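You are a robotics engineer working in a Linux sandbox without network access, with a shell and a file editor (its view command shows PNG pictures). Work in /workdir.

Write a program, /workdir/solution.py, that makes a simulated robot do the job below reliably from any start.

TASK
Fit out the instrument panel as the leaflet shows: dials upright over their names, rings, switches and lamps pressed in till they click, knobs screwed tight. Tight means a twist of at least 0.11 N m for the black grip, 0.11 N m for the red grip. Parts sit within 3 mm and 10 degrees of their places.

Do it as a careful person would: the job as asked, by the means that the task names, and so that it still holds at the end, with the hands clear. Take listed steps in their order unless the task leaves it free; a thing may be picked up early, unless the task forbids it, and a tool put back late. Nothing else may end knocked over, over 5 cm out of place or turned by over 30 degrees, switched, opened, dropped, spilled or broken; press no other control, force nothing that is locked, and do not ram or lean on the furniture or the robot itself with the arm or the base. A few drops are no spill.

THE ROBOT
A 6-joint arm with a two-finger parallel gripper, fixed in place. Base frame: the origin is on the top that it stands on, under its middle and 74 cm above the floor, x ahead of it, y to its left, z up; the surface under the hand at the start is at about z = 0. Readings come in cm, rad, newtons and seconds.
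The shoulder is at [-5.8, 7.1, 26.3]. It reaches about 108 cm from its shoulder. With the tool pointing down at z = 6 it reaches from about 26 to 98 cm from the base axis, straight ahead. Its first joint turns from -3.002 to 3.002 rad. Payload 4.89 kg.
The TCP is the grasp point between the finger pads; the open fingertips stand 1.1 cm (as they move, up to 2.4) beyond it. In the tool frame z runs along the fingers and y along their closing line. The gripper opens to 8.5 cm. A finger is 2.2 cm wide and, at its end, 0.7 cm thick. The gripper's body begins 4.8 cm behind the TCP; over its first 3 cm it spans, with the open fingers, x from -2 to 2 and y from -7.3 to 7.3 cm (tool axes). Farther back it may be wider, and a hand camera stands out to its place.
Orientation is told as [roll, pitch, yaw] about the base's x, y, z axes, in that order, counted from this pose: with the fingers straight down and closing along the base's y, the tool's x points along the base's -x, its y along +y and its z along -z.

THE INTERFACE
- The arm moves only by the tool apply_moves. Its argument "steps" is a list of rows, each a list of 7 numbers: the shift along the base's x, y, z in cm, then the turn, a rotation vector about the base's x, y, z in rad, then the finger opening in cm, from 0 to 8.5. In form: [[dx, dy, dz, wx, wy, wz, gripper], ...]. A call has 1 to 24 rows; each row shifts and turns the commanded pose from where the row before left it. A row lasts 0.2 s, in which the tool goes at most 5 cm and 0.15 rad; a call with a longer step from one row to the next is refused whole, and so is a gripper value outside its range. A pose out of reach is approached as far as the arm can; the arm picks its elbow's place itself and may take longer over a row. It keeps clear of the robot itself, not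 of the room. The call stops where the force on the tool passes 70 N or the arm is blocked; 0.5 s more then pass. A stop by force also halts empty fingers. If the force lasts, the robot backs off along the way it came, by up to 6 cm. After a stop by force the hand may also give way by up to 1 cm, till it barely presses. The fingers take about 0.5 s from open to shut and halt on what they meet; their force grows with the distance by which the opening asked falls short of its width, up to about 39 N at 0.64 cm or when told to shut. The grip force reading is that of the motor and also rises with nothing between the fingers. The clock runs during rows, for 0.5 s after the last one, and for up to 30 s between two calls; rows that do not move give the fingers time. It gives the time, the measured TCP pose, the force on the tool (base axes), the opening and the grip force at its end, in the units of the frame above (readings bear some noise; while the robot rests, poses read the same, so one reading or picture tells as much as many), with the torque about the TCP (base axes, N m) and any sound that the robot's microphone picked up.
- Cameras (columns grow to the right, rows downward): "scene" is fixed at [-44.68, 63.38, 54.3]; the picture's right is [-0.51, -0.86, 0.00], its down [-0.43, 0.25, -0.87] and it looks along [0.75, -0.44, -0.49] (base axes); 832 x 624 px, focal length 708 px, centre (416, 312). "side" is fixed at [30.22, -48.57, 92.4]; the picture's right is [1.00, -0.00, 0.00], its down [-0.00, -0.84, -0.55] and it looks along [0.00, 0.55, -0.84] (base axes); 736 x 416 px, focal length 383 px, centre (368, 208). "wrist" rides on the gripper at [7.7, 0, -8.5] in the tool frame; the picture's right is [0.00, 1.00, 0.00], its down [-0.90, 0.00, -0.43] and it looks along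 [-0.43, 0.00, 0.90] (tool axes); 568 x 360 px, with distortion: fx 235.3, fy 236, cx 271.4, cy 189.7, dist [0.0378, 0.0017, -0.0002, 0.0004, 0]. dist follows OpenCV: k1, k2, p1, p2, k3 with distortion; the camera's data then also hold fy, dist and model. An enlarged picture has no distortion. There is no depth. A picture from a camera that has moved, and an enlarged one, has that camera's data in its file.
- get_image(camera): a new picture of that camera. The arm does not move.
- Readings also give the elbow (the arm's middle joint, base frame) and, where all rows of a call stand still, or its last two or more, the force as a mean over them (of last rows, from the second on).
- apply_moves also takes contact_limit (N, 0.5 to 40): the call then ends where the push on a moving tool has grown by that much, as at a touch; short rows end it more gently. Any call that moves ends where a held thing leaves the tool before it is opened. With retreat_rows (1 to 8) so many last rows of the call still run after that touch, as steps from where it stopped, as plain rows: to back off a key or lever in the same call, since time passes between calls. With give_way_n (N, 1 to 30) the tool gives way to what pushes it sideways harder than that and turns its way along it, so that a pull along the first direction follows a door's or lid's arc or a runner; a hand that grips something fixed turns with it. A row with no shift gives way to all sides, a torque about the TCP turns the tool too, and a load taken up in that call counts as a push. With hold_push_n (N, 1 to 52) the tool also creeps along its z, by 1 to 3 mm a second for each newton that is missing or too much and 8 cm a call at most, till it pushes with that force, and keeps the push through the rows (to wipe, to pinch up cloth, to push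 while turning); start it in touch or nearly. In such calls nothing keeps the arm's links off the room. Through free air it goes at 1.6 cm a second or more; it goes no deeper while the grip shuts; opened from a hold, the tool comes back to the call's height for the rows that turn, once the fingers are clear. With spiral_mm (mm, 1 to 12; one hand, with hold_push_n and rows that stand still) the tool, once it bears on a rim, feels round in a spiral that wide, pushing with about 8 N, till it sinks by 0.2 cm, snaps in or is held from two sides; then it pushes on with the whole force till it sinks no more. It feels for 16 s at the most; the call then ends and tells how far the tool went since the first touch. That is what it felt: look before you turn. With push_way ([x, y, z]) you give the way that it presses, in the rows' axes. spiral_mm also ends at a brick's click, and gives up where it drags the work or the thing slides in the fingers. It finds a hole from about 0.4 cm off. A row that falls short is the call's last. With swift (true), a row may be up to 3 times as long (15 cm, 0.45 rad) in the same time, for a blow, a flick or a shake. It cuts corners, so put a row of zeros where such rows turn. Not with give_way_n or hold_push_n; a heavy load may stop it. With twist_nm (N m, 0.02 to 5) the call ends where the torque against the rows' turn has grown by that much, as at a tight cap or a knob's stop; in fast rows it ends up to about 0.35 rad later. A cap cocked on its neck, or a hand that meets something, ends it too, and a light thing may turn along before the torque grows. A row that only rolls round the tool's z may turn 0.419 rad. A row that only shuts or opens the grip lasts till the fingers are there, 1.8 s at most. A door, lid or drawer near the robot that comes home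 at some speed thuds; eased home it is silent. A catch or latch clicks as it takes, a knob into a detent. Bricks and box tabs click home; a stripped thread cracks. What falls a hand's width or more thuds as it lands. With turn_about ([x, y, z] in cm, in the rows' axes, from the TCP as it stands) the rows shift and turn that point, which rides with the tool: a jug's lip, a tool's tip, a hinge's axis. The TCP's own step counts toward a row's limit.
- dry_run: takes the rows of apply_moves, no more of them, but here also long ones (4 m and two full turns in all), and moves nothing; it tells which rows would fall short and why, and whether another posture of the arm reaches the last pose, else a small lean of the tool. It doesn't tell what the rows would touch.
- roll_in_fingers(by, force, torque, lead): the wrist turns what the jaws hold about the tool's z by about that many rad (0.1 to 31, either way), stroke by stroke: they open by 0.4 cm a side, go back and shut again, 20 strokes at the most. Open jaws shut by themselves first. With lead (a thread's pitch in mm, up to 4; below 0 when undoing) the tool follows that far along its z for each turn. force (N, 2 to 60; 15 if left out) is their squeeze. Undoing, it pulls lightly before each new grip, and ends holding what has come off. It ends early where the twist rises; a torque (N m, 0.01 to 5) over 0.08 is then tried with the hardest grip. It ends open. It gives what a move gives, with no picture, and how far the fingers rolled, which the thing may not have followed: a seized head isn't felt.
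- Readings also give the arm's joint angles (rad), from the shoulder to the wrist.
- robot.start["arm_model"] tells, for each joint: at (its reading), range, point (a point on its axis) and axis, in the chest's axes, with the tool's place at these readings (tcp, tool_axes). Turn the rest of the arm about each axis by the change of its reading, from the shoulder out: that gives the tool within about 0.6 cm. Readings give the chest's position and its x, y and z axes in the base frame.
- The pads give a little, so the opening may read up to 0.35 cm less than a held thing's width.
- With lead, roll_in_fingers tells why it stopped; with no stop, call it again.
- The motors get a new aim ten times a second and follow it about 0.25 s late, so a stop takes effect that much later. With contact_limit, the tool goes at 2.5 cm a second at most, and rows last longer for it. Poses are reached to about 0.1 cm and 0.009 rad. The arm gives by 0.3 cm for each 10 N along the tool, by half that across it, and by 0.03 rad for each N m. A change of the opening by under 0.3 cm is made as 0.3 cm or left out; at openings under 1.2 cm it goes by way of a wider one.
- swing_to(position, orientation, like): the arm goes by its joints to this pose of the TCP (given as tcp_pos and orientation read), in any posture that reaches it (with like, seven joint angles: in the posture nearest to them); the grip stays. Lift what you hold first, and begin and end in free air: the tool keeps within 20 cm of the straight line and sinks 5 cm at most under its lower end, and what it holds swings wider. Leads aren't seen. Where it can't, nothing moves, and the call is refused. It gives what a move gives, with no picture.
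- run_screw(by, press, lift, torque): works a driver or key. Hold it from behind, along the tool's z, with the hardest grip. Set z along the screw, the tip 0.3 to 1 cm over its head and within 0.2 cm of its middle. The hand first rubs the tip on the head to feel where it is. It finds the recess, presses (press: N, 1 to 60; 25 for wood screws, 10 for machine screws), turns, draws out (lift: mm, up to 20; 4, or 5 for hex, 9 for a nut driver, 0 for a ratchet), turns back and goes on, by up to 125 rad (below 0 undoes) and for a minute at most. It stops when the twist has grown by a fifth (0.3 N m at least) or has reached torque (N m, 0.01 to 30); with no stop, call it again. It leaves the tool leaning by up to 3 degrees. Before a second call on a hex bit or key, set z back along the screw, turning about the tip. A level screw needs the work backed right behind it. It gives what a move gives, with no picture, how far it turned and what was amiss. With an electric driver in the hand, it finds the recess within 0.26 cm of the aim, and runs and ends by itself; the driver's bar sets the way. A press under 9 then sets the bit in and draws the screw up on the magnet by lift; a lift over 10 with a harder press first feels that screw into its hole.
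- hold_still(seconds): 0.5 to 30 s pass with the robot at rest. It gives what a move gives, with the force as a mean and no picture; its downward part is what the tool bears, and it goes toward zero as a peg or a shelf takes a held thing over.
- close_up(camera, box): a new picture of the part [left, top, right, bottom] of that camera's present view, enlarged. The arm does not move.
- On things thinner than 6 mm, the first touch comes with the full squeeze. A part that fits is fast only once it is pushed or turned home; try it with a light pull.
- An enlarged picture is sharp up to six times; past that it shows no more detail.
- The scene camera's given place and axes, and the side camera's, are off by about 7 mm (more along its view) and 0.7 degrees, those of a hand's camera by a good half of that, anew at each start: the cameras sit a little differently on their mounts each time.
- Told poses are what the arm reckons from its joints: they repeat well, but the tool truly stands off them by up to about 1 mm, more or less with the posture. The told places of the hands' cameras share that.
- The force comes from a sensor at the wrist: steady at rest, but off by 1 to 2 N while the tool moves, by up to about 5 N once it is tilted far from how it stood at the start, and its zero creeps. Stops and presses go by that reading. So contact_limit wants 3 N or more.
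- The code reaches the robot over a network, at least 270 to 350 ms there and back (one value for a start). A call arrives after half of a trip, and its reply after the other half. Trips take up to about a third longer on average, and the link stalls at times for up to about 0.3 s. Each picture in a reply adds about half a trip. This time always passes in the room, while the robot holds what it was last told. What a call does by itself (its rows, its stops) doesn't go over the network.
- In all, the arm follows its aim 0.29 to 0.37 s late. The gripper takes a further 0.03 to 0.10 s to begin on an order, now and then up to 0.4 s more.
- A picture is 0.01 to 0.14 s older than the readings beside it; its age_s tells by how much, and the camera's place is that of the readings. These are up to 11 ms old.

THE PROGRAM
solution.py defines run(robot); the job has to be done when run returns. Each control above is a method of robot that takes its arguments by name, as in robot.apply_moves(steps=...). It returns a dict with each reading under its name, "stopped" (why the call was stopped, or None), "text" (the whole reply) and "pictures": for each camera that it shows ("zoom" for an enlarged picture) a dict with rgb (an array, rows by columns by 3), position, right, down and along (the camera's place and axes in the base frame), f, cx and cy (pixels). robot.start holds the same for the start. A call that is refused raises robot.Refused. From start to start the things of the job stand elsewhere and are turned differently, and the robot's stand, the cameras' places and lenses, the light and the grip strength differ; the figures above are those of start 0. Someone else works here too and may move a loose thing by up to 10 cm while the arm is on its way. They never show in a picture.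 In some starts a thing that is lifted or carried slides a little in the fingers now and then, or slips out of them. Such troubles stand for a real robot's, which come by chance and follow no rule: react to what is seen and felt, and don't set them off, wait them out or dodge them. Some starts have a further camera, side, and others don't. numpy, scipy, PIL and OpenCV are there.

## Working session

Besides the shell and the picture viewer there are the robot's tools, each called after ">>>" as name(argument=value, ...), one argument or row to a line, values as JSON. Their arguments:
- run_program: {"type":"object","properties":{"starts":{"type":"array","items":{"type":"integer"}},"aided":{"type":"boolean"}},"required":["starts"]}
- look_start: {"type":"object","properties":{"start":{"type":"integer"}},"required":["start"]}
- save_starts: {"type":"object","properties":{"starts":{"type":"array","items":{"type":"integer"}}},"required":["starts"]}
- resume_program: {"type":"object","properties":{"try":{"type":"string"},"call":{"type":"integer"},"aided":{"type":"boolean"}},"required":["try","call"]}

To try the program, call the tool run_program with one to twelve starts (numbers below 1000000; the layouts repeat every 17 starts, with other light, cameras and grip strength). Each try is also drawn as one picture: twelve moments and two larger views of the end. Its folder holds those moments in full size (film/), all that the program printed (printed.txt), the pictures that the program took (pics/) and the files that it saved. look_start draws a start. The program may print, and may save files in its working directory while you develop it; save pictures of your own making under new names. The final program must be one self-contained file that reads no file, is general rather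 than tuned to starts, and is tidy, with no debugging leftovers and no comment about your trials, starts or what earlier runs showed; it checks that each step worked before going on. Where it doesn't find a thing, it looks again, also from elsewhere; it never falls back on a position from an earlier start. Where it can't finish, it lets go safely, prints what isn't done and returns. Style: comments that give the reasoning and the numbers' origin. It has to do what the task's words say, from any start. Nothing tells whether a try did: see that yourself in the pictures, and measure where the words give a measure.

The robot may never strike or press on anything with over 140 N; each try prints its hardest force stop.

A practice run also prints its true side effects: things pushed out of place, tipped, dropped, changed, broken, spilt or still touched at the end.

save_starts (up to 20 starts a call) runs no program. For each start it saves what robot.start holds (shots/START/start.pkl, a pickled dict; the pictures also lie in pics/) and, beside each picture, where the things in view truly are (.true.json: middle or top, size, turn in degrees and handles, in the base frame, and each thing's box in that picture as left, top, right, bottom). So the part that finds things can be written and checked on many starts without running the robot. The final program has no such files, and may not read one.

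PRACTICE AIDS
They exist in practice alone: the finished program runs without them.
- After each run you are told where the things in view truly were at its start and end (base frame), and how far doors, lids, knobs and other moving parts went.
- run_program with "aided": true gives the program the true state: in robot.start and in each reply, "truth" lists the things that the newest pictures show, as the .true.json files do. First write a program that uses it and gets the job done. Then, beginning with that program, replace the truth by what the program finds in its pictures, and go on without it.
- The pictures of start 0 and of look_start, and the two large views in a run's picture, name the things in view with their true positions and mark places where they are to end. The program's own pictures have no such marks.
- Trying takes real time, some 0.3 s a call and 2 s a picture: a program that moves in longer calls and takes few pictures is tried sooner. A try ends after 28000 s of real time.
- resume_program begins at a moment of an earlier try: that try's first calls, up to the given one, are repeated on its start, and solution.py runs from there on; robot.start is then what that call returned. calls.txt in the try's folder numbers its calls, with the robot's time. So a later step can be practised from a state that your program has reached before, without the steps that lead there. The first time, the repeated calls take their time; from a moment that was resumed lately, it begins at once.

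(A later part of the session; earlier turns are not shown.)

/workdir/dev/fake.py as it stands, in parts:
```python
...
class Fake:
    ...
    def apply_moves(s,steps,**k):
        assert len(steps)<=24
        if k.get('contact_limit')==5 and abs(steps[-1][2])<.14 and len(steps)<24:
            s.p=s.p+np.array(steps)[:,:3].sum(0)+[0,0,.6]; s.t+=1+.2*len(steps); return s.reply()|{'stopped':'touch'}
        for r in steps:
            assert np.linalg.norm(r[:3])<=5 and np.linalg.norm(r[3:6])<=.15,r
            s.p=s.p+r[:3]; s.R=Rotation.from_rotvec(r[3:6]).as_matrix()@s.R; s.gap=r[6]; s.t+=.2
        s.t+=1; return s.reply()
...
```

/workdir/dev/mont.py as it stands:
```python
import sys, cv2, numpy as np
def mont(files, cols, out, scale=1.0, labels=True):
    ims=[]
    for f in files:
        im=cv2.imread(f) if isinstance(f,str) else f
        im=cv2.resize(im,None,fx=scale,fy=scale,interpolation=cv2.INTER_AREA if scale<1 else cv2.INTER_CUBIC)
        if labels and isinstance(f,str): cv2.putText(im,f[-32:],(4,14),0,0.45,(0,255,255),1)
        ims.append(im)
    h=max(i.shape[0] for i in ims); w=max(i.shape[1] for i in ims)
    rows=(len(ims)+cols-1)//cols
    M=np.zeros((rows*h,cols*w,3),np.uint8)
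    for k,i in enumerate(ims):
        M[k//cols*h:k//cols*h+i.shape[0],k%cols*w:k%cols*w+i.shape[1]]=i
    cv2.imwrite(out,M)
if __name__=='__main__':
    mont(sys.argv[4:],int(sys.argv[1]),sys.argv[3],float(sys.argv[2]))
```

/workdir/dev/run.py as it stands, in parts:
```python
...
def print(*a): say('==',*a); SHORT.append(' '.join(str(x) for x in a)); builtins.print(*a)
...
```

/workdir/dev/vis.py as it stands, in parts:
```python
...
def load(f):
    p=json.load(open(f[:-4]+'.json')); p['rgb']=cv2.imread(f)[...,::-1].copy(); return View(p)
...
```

>>> resume_program(
  try="019_start4010",
  call=472,
)

```text
start 4010: the program ran to its end; ended at 1143 s after 164 calls; force stops 4, the hardest at 96 N; side effects: none; picture: runs/022_start4010/film.png
truly, at the start (base frame, cm): fuel gauge middle [23.7, 36.5, 1.7], turned -29.0 degrees; speed gauge middle [0.2, 20.2, 1.7], turned -108.0 degrees; horizon gauge middle [11.7, 33.3, 1.7], turned -13.0 degrees; altitude gauge middle [-6.1, 27.7, 1.7], turned -2.0 degrees; engine gauge middle [-0.2, 38.7, 1.7], turned -35.0 degrees; starter key middle [60.5, 1.1, 2.6], turned -45.0 degrees; bezel ring middle [33.8, -12.9, 0.8], turned -50.0 degrees; bezel ring middle [45.3, -16.1, 0.8], turned -53.0 degrees; bezel ring middle [56.3, -18.1, 0.8], turned -64.0 degrees; bezel ring middle [47.6, -1.1, 0.8], turned -52.0 degrees; bezel ring middle [53.6, -8.5, 0.8], turned -37.0 degrees; toggle middle [12.0, 49.5, 2.6], turned -45.0 degrees; toggle middle [15.2, 46.3, 2.6], turned -45.0 degrees; toggle middle [18.4, 43.1, 2.6], turned -45.0 degrees; red lens middle [63.6, -2.1, 2.4], turned -45.0 degrees; green lens middle [57.3, 4.2, 2.4], turned -45.0 degrees
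truly, at the end (base frame, cm): fuel gauge middle [21.1, 26.4, 3.5], turned -45.0 degrees; speed gauge middle [29.5, 26.4, 3.5], turned -45.0 degrees; horizon gauge middle [35.8, 21.7, 3.5], turned -45.0 degrees; altitude gauge middle [40.5, 15.4, 3.5], turned -44.0 degrees; engine gauge middle [40.6, 7.0, 3.5], turned -45.0 degrees; starter key middle [60.5, 1.1, 2.6], turned -45.0 degrees; bezel ring middle [40.6, 7.1, 4.8], turned 24.0 degrees; bezel ring middle [40.5, 15.3, 4.8], turned 22.0 degrees; bezel ring middle [35.9, 21.7, 4.8], turned 26.0 degrees; bezel ring middle [21.2, 26.4, 4.8], turned -37.0 degrees; bezel ring middle [29.5, 26.4, 4.8], turned 23.0 degrees; toggle middle [24.0, 16.3, 4.5], turned -45.0 degrees; toggle middle [30.4, 9.9, 4.5], turned -45.0 degrees; toggle middle [27.2, 13.1, 4.5], turned -45.0 degrees; red lens middle [27.6, 19.8, 4.3], turned 24.0 degrees; green lens middle [57.3, 4.2, 2.4], turned -45.0 degrees
0 0 0 1.31 z8.30 18/5 s STOP 9/7 18/17 27/28 39/38 z 8.15 gap 0.0 [-9.1, -2.6]
0 0.35 0 1.31 z8.16 3/3 7/7 14/14 22/24 36/34 42/41 z 8.11 gap 0.0 [-10.9, -2.1]
0 -0.35 0 1.31 z8.19 3/4 7/7 14/14 26/24 31/31 43/41 z 8.1 gap 0.0 [-9.5, -2.7]
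0 0 0.5 1.31 z8.19 3/3 7/7 10/10 21/21 31/31 41/41 z 8.1 gap 0.65 [-8.5, -2.7]
0 0 0.9 1.31 z8.18 8/8 11/11 16/18 30/28 38/39 49/48 z 8.11 gap 0.23 [-9.9, -3.8]
0 0 1.25 1.31 z7.97 4/3 5/7 15/11 21/21 36/31 41/42 z 7.89 gap 1.28 [-7.6, -2.3]
0 1.35 2 1.31 z8.21 4/4 7/7 12/12 18/18 24/24 30/30 z 7.94 gap 2.29 [7.8, -6.3]
0 -1.35 2 1.31 z8.18 3/3 6/7 14/13 20/20 30/30 40/40 z 8.09 gap 2.16 [-7.3, -0.4]
0.5 0 0 1.31 z8.19 1/4 11/7 14/14 25/24 34/34 41/40 z 8.14 gap 0.0 [-6.3, -1.4]
-0.5 0 0 1.31 z8.18 3/3 7/7 12/14 24/24 33/35 42/43 z 8.14 gap 0.0 [-7.7, -2.4]
0 0 0 0.91 z8.18 3/3 6/7 14/13 23/24 36/34 40/40 z 8.14 gap 0.0 [-9.1, -2.5]
0 0 0 0.51 z8.17 2/4 5/7 14/14 25/24 36/34 44/44 z 8.13 gap 0.0 [-9.1, -2.1]
0 0 0 0.11 z8.17 1/4 7/7 14/14 25/24 35/35 45/45 z 8.12 gap 0.0 [-10.2, -3.1]
0 0.35 0 0.11 z8.17 4/3 7/7 14/13 24/24 30/30 40/41 z 8.12 gap 0.0 [-9.3, -1.9]
0 0 0.9 0.11 z8.18 6/4 6/7 15/14 21/22 32/32 42/42 z 7.94 gap 1.04 [-8.4, -2.8]
0 0 0 1.31 z8.17 20/4 STOP STOP STOP 11/10 22/20 z 8.15 gap 0.0 [-5.3, -1.7]
```

```bash
cd /workdir; cat > dev/exp9.py <<'E'
import numpy as np
def run(robot):
    S={'p':np.array(robot.start['tcp_pos']),'h':robot.start['orientation'][2],'g':0}
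    C=S['p'][:2]+np.array([-0.03,-0.05]); top=S['p'][2]; rng=np.random.default_rng(1)
    def mv(p,h,gap,step=3.0,**k):
        d=np.array(p)-S['p']; n=int(max(1,np.ceil(np.linalg.norm(d)/step),np.ceil(abs(h-S['h'])/.14)))
        r=robot.apply_moves(steps=[[*(d/n),0,0,(h-S['h'])/n,gap]]*n+[[0]*6+[gap]]*(0 if k else 3),**k)
        S['p']=np.array(r['tcp_pos']) if r['stopped'] else np.array(p,float); S['h']=h; return r
    def trial(dx,dy,gap,h):
        xy=C+dx*np.array([np.cos(h),np.sin(h)])+dy*np.array([-np.sin(h),np.cos(h)])
        for _ in range(2):
            r=mv([*S['p'][:2],top+1.0],S['h'],S['g'])
            if not r['stopped']: break
        S['g']=gap; r=mv([*xy,top+.5],h,gap)
        r=mv([*xy,top-1.2],h,gap,step=.13,contact_limit=5); worst=0; at=np.array(r['tcp_pos'][:2])-C
        for d in (.1,.1,.3):
            r=mv(S['p']-[0,0,d],h,gap,step=.13); m=r.get('mean force')
            worst=max(worst,99 if r['stopped'] else abs(r['contact_force'][2]-m[2]))
        return '%.0f'%worst+('(%.2f,%.2f,%.1f)'%(at@[np.cos(h),np.sin(h)],at@[-np.sin(h),np.cos(h)],h) if worst>4 else '')
    for dy,gap in ((0,0),(.35,0),(1.35,2),(0,.6)):
        print(dy,gap,' '.join(trial(rng.uniform(-.1,.1),dy+rng.uniform(-.1,.1),gap,h) for h in np.linspace(-.3,1.9,22)))
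    mv([*S['p'][:2],top+3],S['h'],S['g'])
E
cp dev/exp9.py solution.py
```

```text
(no output)
```

>>> resume_program(
  try="019_start4010",
  call=472,
)

```text
start 4010: the program ran to its end; ended at 1848 s after 529 calls; force stops 12, the hardest at 102 N; side effects: none; picture: runs/023_start4010/film.png
truly, at the start (base frame, cm): fuel gauge middle [23.7, 36.5, 1.7], turned -29.0 degrees; speed gauge middle [0.2, 20.2, 1.7], turned -108.0 degrees; horizon gauge middle [11.7, 33.3, 1.7], turned -13.0 degrees; altitude gauge middle [-6.1, 27.7, 1.7], turned -2.0 degrees; engine gauge middle [-0.2, 38.7, 1.7], turned -35.0 degrees; starter key middle [60.5, 1.1, 2.6], turned -45.0 degrees; bezel ring middle [33.8, -12.9, 0.8], turned -50.0 degrees; bezel ring middle [45.3, -16.1, 0.8], turned -53.0 degrees; bezel ring middle [56.3, -18.1, 0.8], turned -64.0 degrees; bezel ring middle [47.6, -1.1, 0.8], turned -52.0 degrees; bezel ring middle [53.6, -8.5, 0.8], turned -37.0 degrees; toggle middle [12.0, 49.5, 2.6], turned -45.0 degrees; toggle middle [15.2, 46.3, 2.6], turned -45.0 degrees; toggle middle [18.4, 43.1, 2.6], turned -45.0 degrees; red lens middle [63.6, -2.1, 2.4], turned -45.0 degrees; green lens middle [57.3, 4.2, 2.4], turned -45.0 degrees
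truly, at the end (base frame, cm): fuel gauge middle [21.1, 26.4, 3.5], turned -45.0 degrees; speed gauge middle [29.5, 26.4, 3.5], turned -45.0 degrees; horizon gauge middle [35.8, 21.7, 3.5], turned -45.0 degrees; altitude gauge middle [40.5, 15.4, 3.5], turned -44.0 degrees; engine gauge middle [40.6, 7.0, 3.5], turned -45.0 degrees; starter key middle [60.5, 1.1, 2.6], turned -45.0 degrees; bezel ring middle [40.6, 7.1, 4.8], turned 24.0 degrees; bezel ring middle [40.5, 15.3, 4.8], turned 22.0 degrees; bezel ring middle [35.9, 21.7, 4.8], turned 26.0 degrees; bezel ring middle [21.2, 26.4, 4.8], turned -37.0 degrees; bezel ring middle [29.5, 26.4, 4.8], turned 23.0 degrees; toggle middle [24.0, 16.3, 4.5], turned -45.0 degrees; toggle middle [30.4, 9.9, 4.5], turned -45.0 degrees; toggle middle [27.2, 13.1, 4.5], turned -45.0 degrees; red lens middle [27.6, 19.8, 4.3], turned 29.0 degrees; green lens middle [57.3, 4.2, 2.4], turned -45.0 degrees
0 0 99(0.02,0.02,-0.3) 0 99(0.00,-0.01,-0.1) 1 0 1 99(-0.03,-0.01,0.3) 0 1 1 0 0 2 8(0.02,-0.01,1.1) 1 4 6(-0.00,-0.03,1.4) 99(0.04,0.12,1.5) 4(-0.08,-0.11,1.6) 9(0.01,-0.06,1.7) 99(-0.01,0.03,1.8) 3
0.35 0 99(0.09,0.41,-0.3) 1 1 0 0 4 6(0.08,0.37,0.3) 9(0.14,0.37,0.4) 0 7(0.03,0.37,0.6) 99(0.04,0.25,0.7) 3 3 1 99(0.08,0.33,1.2) 1 1 6(0.04,0.47,1.5) 99(0.02,0.25,1.6) 2 99(0.10,0.30,1.8) 0
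1.35 2 0 0 0 0 5(-0.02,1.42,0.1) 0 1 3 0 0 0 1 0 1 0 0 0 0 0 0 0 0
0 0.6 4(0.18,0.01,-0.3) 0 0 0 0 0 0 2 0 0 0 10(-0.07,0.05,0.9) 0 0 10(0.02,0.07,1.2) 1 1 0 0 0 4(0.03,-0.07,1.8) 8(0.01,0.01,1.9)
```

```bash
cd /workdir; grep -n "seen .* lens" -B1 runs/019_start4009/trace.txt runs/019_start4006/trace.txt | grep pic; cat dev/show.py; python3 - <<'E'
import pickle
L=pickle.load(open('/workdir/runs/019_start4009/log.pkl','rb'))
print([t for t in L[44]['truth'] if 'lens' in t['name']][:1])
E
grep -h "g/jaws" -B1 <(for d in runs/017* runs/019*; do awk '/^== (red|green) lens/{f=1} /^== black knob/{f=0} f' $d/trace.txt; done) | grep -B1 "gap 1\.[67]" | grep settle | sed 's/.*p \[[^,]*, [^,]*, \([^]]*\)\].*/\1/' | sort -n | tr '\n' ' '
```

```text
runs/019_start4009/trace.txt-447-   [pic 47 close_look]
runs/019_start4009/trace.txt-476-   [pic 49 close_look]
runs/019_start4006/trace.txt-459-   [pic 46 close_look]
runs/019_start4006/trace.txt-493-   [pic 48 close_look]
import sys,pickle,cv2,glob,numpy as np
sys.path.insert(0,'/workdir/dev')
from mont import mont
def rundir(a):
    a=str(a)
    if a=='last': return sorted(glob.glob('/workdir/runs/*'))[-1]
    if ':' in a: n,s=a.split(':'); return '/workdir/runs/%03d_start%s'%(int(n),s)
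    return glob.glob('/workdir/runs/%03d_*'%int(a))[0]
if __name__=='__main__':
    cols=int(sys.argv[2]); W=int(sys.argv[3]); ims=[]
    for run in sys.argv[1].split(','):
        L=pickle.load(open(rundir(run)+'/log.pkl','rb')); idx=[]
        for a in sys.argv[4:]:
            if a[0].isdigit():
                a=a.split('-'); idx+=list(range(int(a[0]),int(a[-1])+1))
            else: idx+=[i for i,l in enumerate(L) if a in l['tag']]
        for i in idx:
            if i>=len(L): continue
            im=L[i]['pic']['rgb'][...,::-1]; s=min(W/im.shape[1],W*.7/im.shape[0]); im=cv2.resize(im,None,fx=s,fy=s,interpolation=cv2.INTER_AREA if s<1 else cv2.INTER_CUBIC)
            cv2.putText(im,'%d %s'%(i,L[i]['tag']),(4,14),0,0.5,(0,255,255),1); ims.append(im)
    mont(ims,cols,'/workdir/dev/m1.png')
[{'name': 'red lens', 'centre': [43.5, -6.5, 2.4], 'size': [1.9, 1.9, 3.0], 'yaw': -90.0, 'tilt': 0, 'foot_top_z': [0.9, 3.9]}]
4.71 4.73 4.76 4.76 4.77 4.78 4.78 4.78 4.78 4.79 4.79 4.79 4.79 4.8 4.8 4.81 4.81 4.82 4.82 4.82 4.83 4.83 4.83 4.83 4.83 4.83 4.83 4.84 4.84 4.84 4.84 4.84 4.84 4.84 4.86 4.86 4.86 4.86 4.87 4.87 4.88 4.88 4.88 4.91 4.93 4.97 
```

```bash
cd /workdir; python3 dev/show.py 19:4009,19:4006 4 400 46-49
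```

```text
(no output)
```

View /workdir/dev/m1.png

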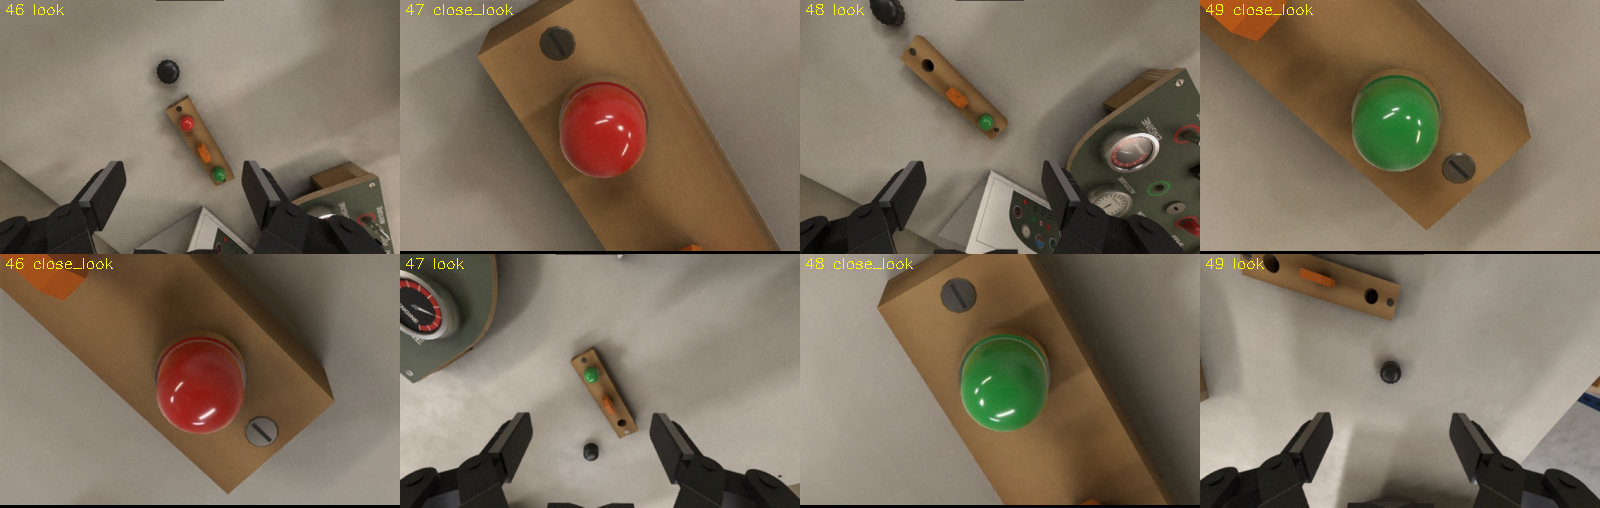

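```bash
cd /workdir; cat > dev/exp10.py <<'E'
import numpy as np
def run(robot):
    S={'p':np.array(robot.start['tcp_pos']),'h':robot.start['orientation'][2],'g':3.05}
    C=np.array([43.45,2.5]); rng=np.random.default_rng(1); h=S['h']
    def mv(p,gap,step=3.0,**k):
        d=np.array(p)-S['p']; n=int(max(1,np.ceil(np.linalg.norm(d)/step)))
        r=robot.apply_moves(steps=[[*(d/n),0,0,0,gap]]*n+[[0]*6+[gap]]*(0 if k else 3),**k)
        S['p']=np.array(r['tcp_pos']) if r['stopped'] else np.array(p,float); return r
    for z in (4.83,4.55,4.65,4.75,4.95,5.05,5.2):
        out=[]
        for i in range(12):
            p=[*(C+rng.uniform(-.1,.1,2)),z]; mv(p,3.05); r=mv(p,0.0)
            out.append('%s%.2f/%.0f'%('STOP' if r['stopped'] else '',r['finger_gap'],r['contact_force'][2])); mv(S['p'],3.05)
        print(z,r['tcp_pos'][2],' '.join(out))
    for gap in (1.85,1.5,1.2,.8):
        mv([*C,7.5],3.05); mv([*C,6.6],gap); r=mv([*C,4.2],gap,step=.13,contact_limit=5); print('touch',gap,r['finger_gap'],r['tcp_pos'][2]-2.35)
        mv([*S['p'][:2],7.5],gap)
E
cp dev/exp10.py solution.py
```

```text
(no output)
```

>>> resume_program(
  try="019_start4009",
  call=473,
)

```text
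start 4009: the program ran to its end; ended at 1367 s after 268 calls; force stops 1, the hardest at 70 N; side effects: none; picture: runs/024_start4009/film.png
truly, at the start (base frame, cm): fuel gauge middle [36.1, 49.9, 1.7], turned -67.0 degrees; speed gauge middle [14.2, 52.0, 1.7], turned -120.0 degrees; horizon gauge middle [22.2, 54.3, 1.7], turned -106.0 degrees; altitude gauge middle [35.5, 64.8, 1.7], turned -50.0 degrees; engine gauge middle [26.6, 63.5, 1.7], turned -123.0 degrees; starter key middle [43.5, -2.0, 2.6], turned -90.0 degrees; bezel ring middle [22.7, 8.0, 0.8], turned -71.0 degrees; bezel ring middle [17.4, -5.6, 0.8], turned -81.0 degrees; bezel ring middle [33.3, -18.1, 0.8], turned -91.0 degrees; bezel ring middle [36.7, 5.3, 0.8], turned -87.0 degrees; bezel ring middle [27.4, -5.0, 0.8], turned -81.0 degrees; toggle middle [43.5, 66.5, 2.6], turned -90.0 degrees; toggle middle [43.5, 62.0, 2.6], turned -90.0 degrees; toggle middle [43.5, 57.5, 2.6], turned -90.0 degrees; red lens middle [43.5, -6.5, 2.4], turned -90.0 degrees; green lens middle [43.5, 2.5, 2.4], turned -90.0 degrees
truly, at the end (base frame, cm): fuel gauge middle [33.7, 43.7, 3.5], turned -90.0 degrees; speed gauge middle [39.5, 37.8, 3.5], turned -90.0 degrees; horizon gauge middle [40.7, 30.1, 3.5], turned -90.0 degrees; altitude gauge middle [39.5, 22.2, 3.5], turned -89.0 degrees; engine gauge middle [33.7, 16.3, 3.5], turned -90.0 degrees; starter key middle [43.5, -2.0, 2.6], turned -90.0 degrees; bezel ring middle [39.5, 22.2, 4.8], turned -13.0 degrees; bezel ring middle [33.7, 16.3, 4.8], turned 10.0 degrees; bezel ring middle [39.5, 37.8, 4.8], turned 44.0 degrees; bezel ring middle [33.7, 43.7, 4.8], turned -42.0 degrees; bezel ring middle [40.7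, 30.0, 4.8], turned -54.0 degrees; toggle middle [28.5, 25.5, 4.5], turned -90.0 degrees; toggle middle [28.5, 30.0, 4.5], turned -90.0 degrees; toggle middle [28.5, 34.5, 4.5], turned -90.0 degrees; red lens middle [33.5, 34.5, 4.3], turned -80.0 degrees; green lens middle [43.4, 2.6, 2.4], turned -90.0 degrees
4.83 4.87 1.67/1 1.67/1 1.67/1 1.67/3 1.67/1 1.67/0 1.67/1 1.67/0 1.67/-0 1.67/-0 1.67/-0 1.67/2
4.55 4.53 1.84/0 1.84/0 1.84/0 1.84/0 1.84/0 1.84/-0 1.84/0 1.84/-0 1.84/0 1.84/0 1.84/0 1.84/-0
4.65 4.61 1.84/-0 1.84/-1 1.84/-0 1.84/-0 1.84/0 1.84/0 1.84/-0 1.67/2 1.84/0 1.84/0 1.84/0 1.84/0
4.75 4.79 1.67/0 1.67/1 1.73/2 STOP1.67/2 1.67/1 1.67/2 1.67/1 1.67/2 1.67/1 1.67/2 1.67/0 1.67/1
4.95 4.95 1.73/1 1.67/0 1.67/0 1.67/0 1.67/0 1.67/1 1.67/0 1.67/0 1.67/1 1.67/0 1.67/1 1.67/1
5.05 5.03 1.67/1 1.67/0 1.67/-0 1.67/-0 1.67/0 1.67/1 1.67/1 1.67/0 1.67/0 1.67/0 1.67/0 1.67/0
5.2 5.24 1.73/0 1.67/0 1.67/0 1.67/0 1.73/0 1.73/0 1.67/0 1.67/0 1.67/0 1.67/0 1.67/0 1.67/0
touch 1.85 1.89 2.19
touch 1.5 1.57 3.39
touch 1.2 1.24 3.72
touch 0.8 0.84 3.8000000000000003
```

```bash
cd /workdir; cat > dev/exp11.py <<'E'
import numpy as np
def run(robot):
    S={'p':np.array(robot.start['tcp_pos']),'h':robot.start['orientation'][2],'g':0}
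    C=S['p'][:2]+np.array([-0.03,-0.05]); top=S['p'][2]; rng=np.random.default_rng(2)
    def mv(p,h,gap,step=3.0,**k):
        d=np.array(p)-S['p']; n=int(max(1,np.ceil(np.linalg.norm(d)/step),np.ceil(abs(h-S['h'])/.14)))
        r=robot.apply_moves(steps=[[*(d/n),0,0,(h-S['h'])/n,gap]]*n+[[0]*6+[gap]]*(0 if k else 3),**k)
        S['p']=np.array(r['tcp_pos']) if r['stopped'] else np.array(p,float); S['h']=h; S['g']=gap; return r
    def push(forces):
        out=[]
        for f in forces:
            r=robot.apply_moves(steps=[[0]*6+[S['g']]]*6,hold_push_n=f)
            out.append('%s%.2f/%.0f'%(r['text'].split('limit at ')[1][:4]+'!' if r['stopped'] else '',r['tcp_pos'][2],r['contact_force'][2]))
            S['p']=np.array(r['tcp_pos'])-[0,0,.03*r['contact_force'][2]]
        return ' '.join(out)+' g%.2f'%r['finger_gap']
    def up(g):
        for _ in range(2):
            r=mv([*S['p'][:2],top+1.0],S['h'],g)
            if not r['stopped']: break
        S['p']=np.array(r['tcp_pos'])
    def ingrip(h):
        up(2.6); mv([*(C+rng.uniform(-.05,.05,2)),6.9],h,2.6); r=mv(S['p'],h,0.0)
        o='%s%.2f '%('STOP' if r['stopped'] else '',r['tcp_pos'][2])+push((24,37,50)); mv([*S['p'][:2],6.9],h,2.6); return o
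    def tip(dy,gap,h):
        up(S['g']); xy=C+rng.uniform(-.1,.1,2)+dy*np.array([-np.sin(h),np.cos(h)])
        mv([*xy,top+.5],h,gap); r=mv([*xy,top-1.2],h,gap,step=.13,contact_limit=5)
        return '%.2f '%r['tcp_pos'][2]+push((24,37,50))
    print('grip',' | '.join(ingrip(h) for h in np.linspace(-.3,1.9,8)))
    for dy,gap in ((0,1.25),(1.0,1.3),(0,.6)):
        print(dy,gap,' | '.join(tip(dy,gap,h) for h in np.linspace(-.3,1.9,12)))
    up(S['g'])
E
cp dev/exp11.py solution.py
```

```text
(no output)
```

>>> resume_program(
  try="019_start4010",
  call=472,
)

```text
start 4010: the program ran to its end; ended at 1432 s after 275 calls; force stops 7, the hardest at 106 N; side effects: ip red lens is still touched; picture: runs/025_start4010/film.png
truly, at the start (base frame, cm): fuel gauge middle [23.7, 36.5, 1.7], turned -29.0 degrees; speed gauge middle [0.2, 20.2, 1.7], turned -108.0 degrees; horizon gauge middle [11.7, 33.3, 1.7], turned -13.0 degrees; altitude gauge middle [-6.1, 27.7, 1.7], turned -2.0 degrees; engine gauge middle [-0.2, 38.7, 1.7], turned -35.0 degrees; starter key middle [60.5, 1.1, 2.6], turned -45.0 degrees; bezel ring middle [33.8, -12.9, 0.8], turned -50.0 degrees; bezel ring middle [45.3, -16.1, 0.8], turned -53.0 degrees; bezel ring middle [56.3, -18.1, 0.8], turned -64.0 degrees; bezel ring middle [47.6, -1.1, 0.8], turned -52.0 degrees; bezel ring middle [53.6, -8.5, 0.8], turned -37.0 degrees; toggle middle [12.0, 49.5, 2.6], turned -45.0 degrees; toggle middle [15.2, 46.3, 2.6], turned -45.0 degrees; toggle middle [18.4, 43.1, 2.6], turned -45.0 degrees; red lens middle [63.6, -2.1, 2.4], turned -45.0 degrees; green lens middle [57.3, 4.2, 2.4], turned -45.0 degrees
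truly, at the end (base frame, cm): fuel gauge middle [21.1, 26.4, 3.5], turned -45.0 degrees; speed gauge middle [29.5, 26.4, 3.5], turned -45.0 degrees; horizon gauge middle [35.8, 21.7, 3.5], turned -45.0 degrees; altitude gauge middle [40.5, 15.4, 3.5], turned -44.0 degrees; engine gauge middle [40.6, 7.0, 3.5], turned -45.0 degrees; starter key middle [60.5, 1.1, 2.6], turned -45.0 degrees; bezel ring middle [40.6, 7.1, 4.8], turned 24.0 degrees; bezel ring middle [40.5, 15.3, 4.8], turned 22.0 degrees; bezel ring middle [35.9, 21.7, 4.8], turned 26.0 degrees; bezel ring middle [21.2, 26.4, 4.8], turned -37.0 degrees; bezel ring middle [29.5, 26.4, 4.8], turned 23.0 degrees; toggle middle [24.0, 16.3, 4.5], turned -45.0 degrees; toggle middle [30.4, 9.9, 4.5], turned -45.0 degrees; toggle middle [27.2, 13.1, 4.5], turned -45.0 degrees; red lens middle [27.5, 20.0, 7.0], turned 154.0 degrees; green lens middle [57.3, 4.2, 2.4], turned -45.0 degrees
grip 6.91 90 N!6.80/0 6.78/38 6.75/50 g1.67 | 6.90 6.90/26 6.80/38 6.76/54 g1.76 | 6.87 6.87/25 6.81/35 6.77/53 g1.73 | 6.91 6.90/24 6.79/37 6.76/52 g1.73 | 6.93 6.93/24 6.92/37 6.77/49 g1.76 | 7.01 6.94/22 6.94/37 6.71/49 g1.76 | 7.12 6.94/26 6.78/40 6.75/49 g1.76 | 6.94 6.93/23 6.81/32 6.78/50 g1.73
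0 1.25 7.97 7.94/25 7.94/39 7.93/52 g1.24 | 8.01 7.88/23 6.97/5 6.72/54 g1.76 | 7.13 6.77/24 6.73/38 6.74/47 g1.76 | 7.09 6.79/24 6.76/35 6.75/50 g1.76 | 7.21 6.79/24 6.75/40 6.72/49 g1.76 | 7.18 6.78/23 6.76/39 6.74/53 g1.73 | 7.19 6.78/22 6.74/40 6.74/46 g1.73 | 7.15 6.79/23 6.75/36 6.70/48 g1.73 | 7.06 6.76/22 6.71/38 6.59/48 g1.84 | 7.09 6.66/26 6.63/37 6.61/49 g1.84 | 7.10 106 !6.76/6 6.61/37 6.60/51 g1.84 | 7.14 6.66/26 6.62/38 6.61/48 g1.84
1.0 1.3 7.83 7.83/22 7.80/37 7.79/50 g1.84 | 7.81 70 N!7.82/0 7.80/38 7.79/51 g1.84 | 7.85 7.81/24 7.80/38 7.77/47 g1.84 | 7.80 7.80/23 7.79/38 7.78/50 g1.84 | 7.81 7.81/23 7.81/35 7.79/50 g1.84 | 7.80 7.80/24 7.79/36 7.78/52 g1.84 | 7.86 7.80/24 7.79/39 7.78/52 g1.84 | 7.84 7.80/25 7.79/39 7.78/52 g1.84 | 7.81 7.81/22 7.80/39 7.79/48 g1.84 | 7.82 7.81/20 7.81/38 7.79/52 g1.84 | 7.82 7.82/24 7.81/38 7.80/48 g1.84 | 7.81 7.81/25 7.80/38 7.79/48 g1.84
0 0.6 7.69 6.63/22 6.62/38 6.60/59 g1.84 | 7.15 6.66/24 6.64/38 6.61/53 g1.84 | 7.12 6.64/25 6.62/36 6.60/54 g1.84 | 7.31 6.62/23 6.62/36 6.60/49 g1.84 | 7.59 6.62/24 6.61/37 6.60/51 g1.84 | 7.15 6.65/25 6.64/36 6.63/53 g1.84 | 7.12 6.62/26 6.61/36 6.60/49 g1.84 | 7.10 6.62/25 6.61/35 6.60/50 g1.84 | 7.10 6.62/25 6.61/39 6.60/50 g1.84 | 7.56 6.62/26 6.61/37 6.60/49 g1.84 | 7.12 6.64/25 6.64/35 6.63/47 g1.84 | 7.38 6.62/23 6.61/35 6.60/51 g1.84
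```

```bash
cd /workdir; python3 - <<'E'
s=open('dev/exp11.py').read()
s=s.replace("    print('grip',' | '.join(ingrip(h) for h in np.linspace(-.3,1.9,8)))\n","")
s=s.replace("((0,1.25),(1.0,1.3),(0,.6))","((0,.35),(0,.6),(.55,.4),(1.0,1.3))").replace("1.9,12)","1.9,14)")
s=s.replace("    def up(g):\n","    def up(g):\n        if S['p'][2]<6: mv(S['p']+[0,0,1.5],S['h'],2.6); g=2.6\n")
s=s.replace("'%s%.2f/%.0f'%(r['text'].split('limit at ')[1][:4]+'!' if r['stopped'] else '',r['tcp_pos'][2],r['contact_force'][2])","'%s%.0f'%(r['text'].split('limit at ')[1][:4]+'!' if r['stopped'] else '',100*(r['tcp_pos'][2]-8.15))")
s=s.replace("return '%.2f '%r['tcp_pos'][2]+push","return push")
open('dev/exp11.py','w').write(s)
E
cp dev/exp11.py solution.py
```

```text
(no output)
```

>>> resume_program(
  try="019_start4010",
  call=472,
)

```text
start 4010: the program ran to its end; ended at 1555 s after 362 calls; force stops 22, the hardest at 381 N; side effects: none; picture: runs/026_start4010/film.png
truly, at the start (base frame, cm): fuel gauge middle [23.7, 36.5, 1.7], turned -29.0 degrees; speed gauge middle [0.2, 20.2, 1.7], turned -108.0 degrees; horizon gauge middle [11.7, 33.3, 1.7], turned -13.0 degrees; altitude gauge middle [-6.1, 27.7, 1.7], turned -2.0 degrees; engine gauge middle [-0.2, 38.7, 1.7], turned -35.0 degrees; starter key middle [60.5, 1.1, 2.6], turned -45.0 degrees; bezel ring middle [33.8, -12.9, 0.8], turned -50.0 degrees; bezel ring middle [45.3, -16.1, 0.8], turned -53.0 degrees; bezel ring middle [56.3, -18.1, 0.8], turned -64.0 degrees; bezel ring middle [47.6, -1.1, 0.8], turned -52.0 degrees; bezel ring middle [53.6, -8.5, 0.8], turned -37.0 degrees; toggle middle [12.0, 49.5, 2.6], turned -45.0 degrees; toggle middle [15.2, 46.3, 2.6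], turned -45.0 degrees; toggle middle [18.4, 43.1, 2.6], turned -45.0 degrees; red lens middle [63.6, -2.1, 2.4], turned -45.0 degrees; green lens middle [57.3, 4.2, 2.4], turned -45.0 degrees
truly, at the end (base frame, cm): fuel gauge middle [21.1, 26.4, 3.5], turned -45.0 degrees; speed gauge middle [29.5, 26.4, 3.5], turned -45.0 degrees; horizon gauge middle [35.8, 21.7, 3.5], turned -45.0 degrees; altitude gauge middle [40.5, 15.4, 3.5], turned -44.0 degrees; engine gauge middle [40.6, 7.0, 3.5], turned -45.0 degrees; starter key middle [60.5, 1.1, 2.6], turned -45.0 degrees; bezel ring middle [40.6, 7.1, 4.8], turned 24.0 degrees; bezel ring middle [40.5, 15.3, 4.8], turned 22.0 degrees; bezel ring middle [35.9, 21.7, 4.8], turned 26.0 degrees; bezel ring middle [21.2, 26.4, 4.8], turned -37.0 degrees; bezel ring middle [29.5, 26.4, 4.8], turned 23.0 degrees; toggle middle [24.0, 16.3, 4.5], turned -45.0 degrees; toggle middle [30.4, 9.9, 4.5], turned -45.0 degrees; toggle middle [27.2, 13.1, 4.5], turned -45.0 degrees; red lens middle [27.6, 19.8, 4.3], turned 18.0 degrees; green lens middle [57.3, 4.2, 2.4], turned -45.0 degrees
0 0.35 -9 -9 -9 g0.68 | 0 -1 0 g0.00 | 145 !2 247 !5 381 !3 g0.49 | 222 !15 202 !14 286 !28 g0.40 | 178 !20 160 !7 248 !14 g0.20 | 1 -3 -4 g0.00 | 227 !-8 248 !7 267 !10 g0.36 | 0 -2 -3 g0.00 | 0 -1 -3 g0.00 | -1 -2 -3 g0.40 | 151 !17 0 -1 g0.00 | -3 -4 -5 g0.49 | 119 !3 1 0 g0.00 | 142 !6 0 90 N!5 g0.43
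0 0.6 2 1 -2 g0.13 | -8 -9 307 !12 g0.59 | -7 -9 -10 g0.76 | -5 -6 -7 g0.72 | -6 -8 -9 g0.76 | -4 -5 -5 g0.56 | -5 -6 -6 g0.59 | 136 !2 -5 116 !1 g0.00 | -2 -3 -5 g0.56 | -3 -4 -5 g0.68 | -8 269 !12 -2 g0.68 | -4 -6 -7 g0.68 | -2 -4 -5 g0.65 | -3 -8 -11 g0.72
0.55 0.4 0 -1 -2 g0.40 | 0 -2 -3 g0.40 | 1 -1 -4 g0.43 | 0 0 -2 g0.43 | 0 -2 -4 g0.43 | -4 -8 91 N!5 g0.40 | -2 -4 82 N!0 g0.00 | -1 -3 -4 g0.00 | -4 -5 -7 g0.00 | -5 -7 -8 g0.00 | -3 -4 -5 g0.00 | -3 -4 -5 g0.00 | -4 -4 -5 g0.00 | -2 -3 -4 g0.00
1.0 1.3 -2 -3 -8 g1.44 | -2 -7 -10 g1.44 | -3 -7 -14 g1.51 | -4 -11 -17 g1.57 | -4 -11 -24 g1.64 | -3 -6 -22 g1.64 | -2 -13 -29 g1.73 | -8 -11 -29 g1.57 | -6 -18 -29 g1.60 | -7 -20 -32 g1.60 | -8 -25 -30 g1.60 | -9 -26 -25 g1.40 | -9 -23 -33 g1.64 | -6 -26 -38 g1.76
```

```bash
cd /workdir; python3 - <<'E'
s=open('dev/exp11.py').read()
i=s.index("    for dy,gap in (("); j=s.index("    up(S['g'])\n",i)
s=s[:i]+"""    for dy,gap,lo,hi in ((1.35,2,-.1,.8),(-1.35,2,-.1,.8),(1.5,2,-.1,.8),(1.35,2,1.2,2.2),(-1.35,2,1.2,2.2)):
        print(dy,gap,lo,' | '.join(tip(dy,gap,h) for h in np.linspace(lo,hi,12)))
"""+s[j:]
open('dev/exp11.py','w').write(s)
E
cp dev/exp11.py solution.py
```

```text
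(no output)
```

>>> resume_program(
  try="019_start4010",
  call=472,
)

```text
start 4010: the program ran to its end; ended at 1552 s after 364 calls; force stops 2, the hardest at 70 N; side effects: none; picture: runs/027_start4010/film.png
truly, at the start (base frame, cm): fuel gauge middle [23.7, 36.5, 1.7], turned -29.0 degrees; speed gauge middle [0.2, 20.2, 1.7], turned -108.0 degrees; horizon gauge middle [11.7, 33.3, 1.7], turned -13.0 degrees; altitude gauge middle [-6.1, 27.7, 1.7], turned -2.0 degrees; engine gauge middle [-0.2, 38.7, 1.7], turned -35.0 degrees; starter key middle [60.5, 1.1, 2.6], turned -45.0 degrees; bezel ring middle [33.8, -12.9, 0.8], turned -50.0 degrees; bezel ring middle [45.3, -16.1, 0.8], turned -53.0 degrees; bezel ring middle [56.3, -18.1, 0.8], turned -64.0 degrees; bezel ring middle [47.6, -1.1, 0.8], turned -52.0 degrees; bezel ring middle [53.6, -8.5, 0.8], turned -37.0 degrees; toggle middle [12.0, 49.5, 2.6], turned -45.0 degrees; toggle middle [15.2, 46.3, 2.6], turned -45.0 degrees; toggle middle [18.4, 43.1, 2.6], turned -45.0 degrees; red lens middle [63.6, -2.1, 2.4], turned -45.0 degrees; green lens middle [57.3, 4.2, 2.4], turned -45.0 degrees
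truly, at the end (base frame, cm): fuel gauge middle [21.1, 26.4, 3.5], turned -45.0 degrees; speed gauge middle [29.5, 26.4, 3.5], turned -45.0 degrees; horizon gauge middle [35.8, 21.7, 3.5], turned -45.0 degrees; altitude gauge middle [40.5, 15.4, 3.5], turned -44.0 degrees; engine gauge middle [40.6, 7.0, 3.5], turned -45.0 degrees; starter key middle [60.5, 1.1, 2.6], turned -45.0 degrees; bezel ring middle [40.6, 7.1, 4.8], turned 24.0 degrees; bezel ring middle [40.5, 15.3, 4.8], turned 22.0 degrees; bezel ring middle [35.9, 21.7, 4.8], turned 26.0 degrees; bezel ring middle [21.2, 26.4, 4.8], turned -37.0 degrees; bezel ring middle [29.5, 26.4, 4.8], turned 23.0 degrees; toggle middle [24.0, 16.3, 4.5], turned -45.0 degrees; toggle middle [30.4, 9.9, 4.5], turned -45.0 degrees; toggle middle [27.2, 13.1, 4.5], turned -45.0 degrees; red lens middle [27.6, 19.8, 4.3], turned 31.0 degrees; green lens middle [57.3, 4.2, 2.4], turned -45.0 degrees
1.35 2 -0.1 5 -10 -23 g2.32 | -4 -11 -20 g2.36 | -3 -11 -27 g2.39 | -2 -8 -25 g2.36 | -4 -10 -25 g2.39 | -6 -12 -29 g2.45 | -6 -11 -37 g2.48 | -6 -13 -30 g2.36 | -4 -15 -46 g2.48 | -4 -19 -51 g2.56 | -5 -19 -50 g2.56 | -6 -16 -49 g2.56
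-1.35 2 -0.1 -7 -15 -33 g2.39 | -3 -10 -26 g2.36 | -6 -14 -33 g2.39 | -1 -10 -37 g2.48 | -3 -14 -35 g2.45 | -5 -9 -24 g2.36 | -3 -9 -24 g2.36 | -2 -9 -25 g2.36 | -2 -7 -18 g2.32 | -2 -10 -22 g2.36 | -2 -6 -17 g2.32 | 0 -6 -11 g2.29
1.5 2 -0.1 -4 -11 -21 g2.36 | -3 -10 -19 g2.29 | -3 -9 -25 g2.39 | -5 -11 -24 g2.39 | -7 -15 -26 g2.32 | -5 -13 -32 g2.39 | -3 -10 -30 g2.39 | -6 -15 -37 g2.48 | -3 -16 -36 g2.48 | -7 -15 -35 g2.39 | -6 -17 -48 g2.48 | -8 -24 70 N!-85 g2.56
1.35 2 1.2 -8 -29 70 N!-112 g2.59 | -15 -34 -167 g2.88 | -16 -40 -82 g2.84 | -16 -41 -71 g2.65 | -14 -18 -18 g2.12 | -17 -22 -24 g2.20 | 66 66 66 g2.00 | 73 73 73 g2.00 | 101 101 101 g2.00 | 99 99 99 g2.00 | 110 110 110 g2.00 | 110 110 110 g2.00
-1.35 2 1.2 6 1 -15 g2.29 | 7 0 -8 g2.29 | 7 3 -12 g2.29 | 7 4 -4 g2.20 | 7 5 1 g2.12 | 5 3 3 g2.12 | 5 3 2 g2.12 | 8 5 -6 g2.20 | 6 4 -1 g2.16 | 8 5 0 g2.12 | 8 5 1 g2.16 | 6 3 2 g2.12
```

```bash
cd /workdir; for s in 4015 4008 4005 4013; do awk '/^== (red|green) lens/{f=1} /^== black knob/{f=0} f' runs/019_start$s/trace.txt | grep -B2 "g/press" | grep "^#" | cut -c1-120; done; python3 - <<'E'
s=open('dev/exp11.py').read()
i=s.index("    for dy,gap,lo,hi in (("); j=s.index("    up(S['g'])\n",i)
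s=s[:i]+"""    h0=S['h']
    for dy,gap,lo,hi in ((1.0,1.3,-1.0,1.0),(-1.0,1.3,-1.0,1.0),(1.0,1.3,-1.0,1.0)):
        print(dy,gap,'%.2f'%(h0+lo),' | '.join(tip(dy,gap,h) for h in h0+np.linspace(lo,hi,12)))
"""+s[j:]
s=s.replace("-8.15)","-top+.12)").replace("+np.array([-0.03,-0.05])","")
s=s.replace("+' g%.2f'%r['finger_gap']","")
open('dev/exp11.py','w').write(s)
E
cp dev/exp11.py solution.py
```

```text
#465 apply g/touch_down t 784.2 p [59.49, -28.66, 8.23] o [0.002, -0.001, 1.572] F [0.3, 0.4, 0.0] T [-0.06, 0.05, 0.01]
#466 apply g/press t 786.3 p [59.52, -28.66, 8.12] o [0.002, -0.001, 1.572] F [-4.88, 4.62, 19.55] T [0.0, 0.18, 0.03] g
#496 apply g/touch_down t 832.7 p [50.56, -28.66, 8.26] o [-0.003, 0.0, 0.782] F [0.0, 0.4, 0.5] T [-0.06, 0.0, 0.01] ga
#497 apply g/press t 834.8 p [50.59, -28.68, 8.1] o [-0.002, 0.0, 0.782] F [-3.82, 4.14, 20.16] T [0.13, 0.16, 0.01] gap
#473 apply g/touch_down t 874.8 p [33.54, 14.43, 8.28] o [0.002, 0.0, -2.093] F [0.6, 0.0, 0.8] T [-0.01, 0.04, 0.03] ga
#474 apply g/press t 877.0 p [33.56, 14.4, 8.13] o [0.002, 0.0, -2.093] F [1.37, -0.46, 19.95] T [0.04, 0.05, 0.0] gap 0
#504 apply g/touch_down t 926.8 p [33.49, 5.47, 8.28] o [-0.002, 0.0, -1.311] F [0.7, -0.5, 1.3] T [0.07, 0.04, 0.0] gap
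#505 apply g/press t 929.1 p [33.52, 5.47, 8.13] o [-0.002, 0.0, -1.311] F [1.45, -0.45, 20.09] T [0.03, 0.04, -0.01] ga
#475 apply g/touch_down t 830.0 p [33.3, 54.49, 8.27] o [0.006, 0.002, -1.829] F [-1.1, 0.3, 0.9] T [-0.02, -0.18, 0.03]
#476 apply g/press t 832.2 p [33.28, 54.51, 8.14] o [0.006, 0.002, -1.829] F [-4.55, -5.1, 20.07] T [-0.15, 0.02, 0.06] 
#505 apply g/touch_down t 878.0 p [33.45, 45.48, 8.27] o [-0.003, 0.002, -1.832] F [-0.2, 0.7, 1.2] T [-0.08, -0.07, 0.0
#506 apply g/press t 880.1 p [33.42, 45.46, 8.14] o [-0.003, 0.002, -1.832] F [-3.05, -2.14, 20.24] T [-0.15, 0.0, 0.0] 
#469 apply g/touch_down t 814.7 p [33.51, 14.48, 8.25] o [0.003, 0.004, -1.834] F [0.0, -0.8, 1.6] T [0.12, 0.02, 0.03] 
#470 apply g/press t 816.8 p [33.49, 14.48, 8.2] o [0.003, 0.004, -1.834] F [0.35, -0.99, 20.28] T [0.15, 0.05, 0.02] ga
#471 apply g/press t 818.9 p [33.5, 14.48, 8.07] o [0.002, 0.005, -1.834] F [-0.01, 1.08, 34.12] T [0.22, 0.01, 0.05] ga
#502 apply g/touch_down t 865.4 p [33.46, 5.5, 8.25] o [0.005, 0.0, -1.827] F [0.6, 0.3, 1.0] T [-0.06, 0.08, 0.03] gap 
#503 apply g/press t 867.5 p [33.45, 5.49, 8.1] o [0.005, 0.0, -1.827] F [0.72, 0.02, 20.83] T [-0.02, 0.13, 0.05] gap 0
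```

>>> resume_program(
  try="019_start4005",
  call=475,
)

```text
start 4005: the program crashed; ended at 1056 s after 107 calls; force stops 0; side effects: ip red lens is still touched; picture: runs/028_start4005/film.png
truly, at the start (base frame, cm): fuel gauge middle [34.6, 73.5, 1.7], turned -68.0 degrees; speed gauge middle [26.7, 75.4, 1.7], turned -93.0 degrees; horizon gauge middle [33.2, 83.2, 1.7], turned -96.0 degrees; altitude gauge middle [26.3, 91.8, 1.7], turned -61.0 degrees; engine gauge middle [15.1, 80.9, 1.7], turned -136.0 degrees; starter key middle [43.5, 18.0, 2.6], turned -90.0 degrees; bezel ring middle [17.9, 25.6, 0.8], turned -111.0 degrees; bezel ring middle [19.8, 15.7, 0.8], turned -109.0 degrees; bezel ring middle [34.4, 5.8, 0.8], turned -91.0 degrees; bezel ring middle [31.8, 24.0, 0.8], turned -63.0 degrees; bezel ring middle [35.6, 14.6, 0.8], turned -86.0 degrees; toggle middle [43.5, 86.5, 2.6], turned -90.0 degrees; toggle middle [43.5, 82.0, 2.6], turned -90.0 degrees; toggle middle [43.5, 77.5, 2.6], turned -90.0 degrees; red lens middle [43.5, 13.5, 2.4], turned -90.0 degrees; green lens middle [43.5, 22.5, 2.4], turned -90.0 degrees
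truly, at the end (base frame, cm): fuel gauge middle [33.7, 63.7, 3.5], turned -89.0 degrees; speed gauge middle [39.5, 57.8, 3.5], turned -90.0 degrees; horizon gauge middle [40.7, 50.0, 3.5], turned -90.0 degrees; altitude gauge middle [39.6, 42.2, 3.5], turned -89.0 degrees; engine gauge middle [33.7, 36.2, 3.5], turned -90.0 degrees; starter key middle [43.5, 18.0, 2.6], turned -90.0 degrees; bezel ring middle [39.5, 42.2, 4.8], turned -81.0 degrees; bezel ring middle [33.7, 36.3, 4.8], turned -94.0 degrees; bezel ring middle [40.7, 50.0, 4.8], turned -61.0 degrees; bezel ring middle [33.7, 63.7, 4.8], turned -78.0 degrees; bezel ring middle [39.5, 57.8, 4.8], turned -71.0 degrees; toggle middle [28.5, 45.5, 4.5], turned -90.0 degrees; toggle middle [28.5, 50.0, 4.5], turned -90.0 degrees; toggle middle [28.5, 54.5, 4.5], turned -90.0 degrees; red lens middle [33.5, 54.5, 4.3], turned -61.0 degrees; green lens middle [43.5, 22.5, 2.4], turned -90.0 degrees
1.0 1.3 -2.83 -18 -24 -24 | 0 -4 -18 | -1 -3 -5 | 0 -4 -5 | 0 -2 -4 | -1 -3 -5 | 1 -1 -3 | 1 -2 -4 | -1 -3 -4 | 1 -4 -5 | 2 -1 -3 | -1 -2 -4
Traceback (most recent call last):
  File "solution.py", line 31, in run
    print(dy,gap,'%.2f'%(h0+lo),' | '.join(tip(dy,gap,h) for h in h0+np.linspace(lo,hi,12)))
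                                ~~~~~~~~~~^^^^^^^^^^^^^^^^^^^^^^^^^^^^^^^^^^^^^^^^^^^^^^^^^
  File "solution.py", line 31, in <genexpr>
    print(dy,gap,'%.2f'%(h0+lo),' | '.join(tip(dy,gap,h) for h in h0+np.linspace(lo,hi,12)))
                                           ~~~^^^^^^^^^^
  File "solution.py", line 28, in tip
    return push((24,37,50))
  File "solution.py", line 13, in push
    out.append('%s%.0f'%(r['text'].split('limit at ')[1][:4]+'!' if r['stopped'] else '',100*(r['tcp_pos'][2]-top+.12)))
                         ~~~~~~~~~~~~~~~~~~~~~~~~~~~~^^^
IndexError: list index out of range
```

```bash
cd /workdir; python3 - <<'E'
s=open('dev/exp11.py').read()
s=s.replace("r['text'].split('limit at ')[1][:4]+'!'","str(r['stopped'])[:70]+'!'")
s=s.replace("((1.0,1.3,-1.0,1.0),(-1.0,1.3,-1.0,1.0),(1.0,1.3,-1.0,1.0))","((1.0,1.3,-1.0,1.0),(-1.0,1.3,-1.0,1.0),(-1.0,1.3,1.2,2.8),(1.0,1.3,1.2,2.8))")
open('dev/exp11.py','w').write(s)
E
cp dev/exp11.py solution.py
```

```text
(no output)
```

>>> resume_program(
  try="019_start4005",
  call=475,
)

```text
start 4005: the program ran to its end; ended at 1485 s after 313 calls; force stops 0; side effects: none; picture: runs/029_start4005/film.png
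truly, at the start (base frame, cm): fuel gauge middle [34.6, 73.5, 1.7], turned -68.0 degrees; speed gauge middle [26.7, 75.4, 1.7], turned -93.0 degrees; horizon gauge middle [33.2, 83.2, 1.7], turned -96.0 degrees; altitude gauge middle [26.3, 91.8, 1.7], turned -61.0 degrees; engine gauge middle [15.1, 80.9, 1.7], turned -136.0 degrees; starter key middle [43.5, 18.0, 2.6], turned -90.0 degrees; bezel ring middle [17.9, 25.6, 0.8], turned -111.0 degrees; bezel ring middle [19.8, 15.7, 0.8], turned -109.0 degrees; bezel ring middle [34.4, 5.8, 0.8], turned -91.0 degrees; bezel ring middle [31.8, 24.0, 0.8], turned -63.0 degrees; bezel ring middle [35.6, 14.6, 0.8], turned -86.0 degrees; toggle middle [43.5, 86.5, 2.6], turned -90.0 degrees; toggle middle [43.5, 82.0, 2.6], turned -90.0 degrees; toggle middle [43.5, 77.5, 2.6], turned -90.0 degrees; red lens middle [43.5, 13.5, 2.4], turned -90.0 degrees; green lens middle [43.5, 22.5, 2.4], turned -90.0 degrees
truly, at the end (base frame, cm): fuel gauge middle [33.7, 63.7, 3.5], turned -89.0 degrees; speed gauge middle [39.5, 57.8, 3.5], turned -90.0 degrees; horizon gauge middle [40.7, 50.0, 3.5], turned -90.0 degrees; altitude gauge middle [39.6, 42.2, 3.5], turned -89.0 degrees; engine gauge middle [33.7, 36.2, 3.5], turned -90.0 degrees; starter key middle [43.5, 18.0, 2.6], turned -90.0 degrees; bezel ring middle [39.5, 42.2, 4.8], turned -81.0 degrees; bezel ring middle [33.7, 36.3, 4.8], turned -94.0 degrees; bezel ring middle [40.7, 50.0, 4.8], turned -61.0 degrees; bezel ring middle [33.7, 63.7, 4.8], turned -78.0 degrees; bezel ring middle [39.5, 57.8, 4.8], turned -71.0 degrees; toggle middle [28.5, 45.5, 4.5], turned -90.0 degrees; toggle middle [28.5, 50.0, 4.5], turned -90.0 degrees; toggle middle [28.5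, 54.5, 4.5], turned -90.0 degrees; red lens middle [33.5, 54.5, 4.3], turned -58.0 degrees; green lens middle [43.5, 22.5, 2.4], turned -90.0 degrees
1.0 1.3 -2.83 -17 -25 -26 | 0 -2 -8 | -2 -4 -6 | -2 -3 -5 | -1 -3 -5 | -1 -3 -4 | -1 -1 -3 | -2 -3 -5 | -1 -2 -4 | 2 -3 -5 | 2 -1 -3 | -1 -1 -3
-1.0 1.3 -2.83 -3 -9 -16 | -4 -13 -25 | -6 -19 -32 | -6 -27 -34 | -7 -37 -43 | -11 -19 -34 | -9 -14 -17 | -9 -2 -26 | -6 -17 -20 | -10 -13 -17 | -10 -14 -19 | -9 -20 -31
-1.0 1.3 -0.63 -4 -22 -26 | -9 -14 -22 | -5 -21 -29 | -5 -17 -28 | -5 -9 -19 | -4 -11 -29 | -3 -11 -39 | -2 -5 -22 | -6 -11 -29 | -5 -8 -19 | -2 -4 -10 | -2 -2 -3
1.0 1.3 -0.63 2 -3 -4 | 1 0 -2 | 1 -3 -5 | 3 -3 -5 | 2 -3 -9 | 2 -4 -11 | -1 -8 -24 | -2 -10 -28 | -2 -14 -29 | -5 -20 -23 | -9 -23 -31 | -6 -24 -33
```

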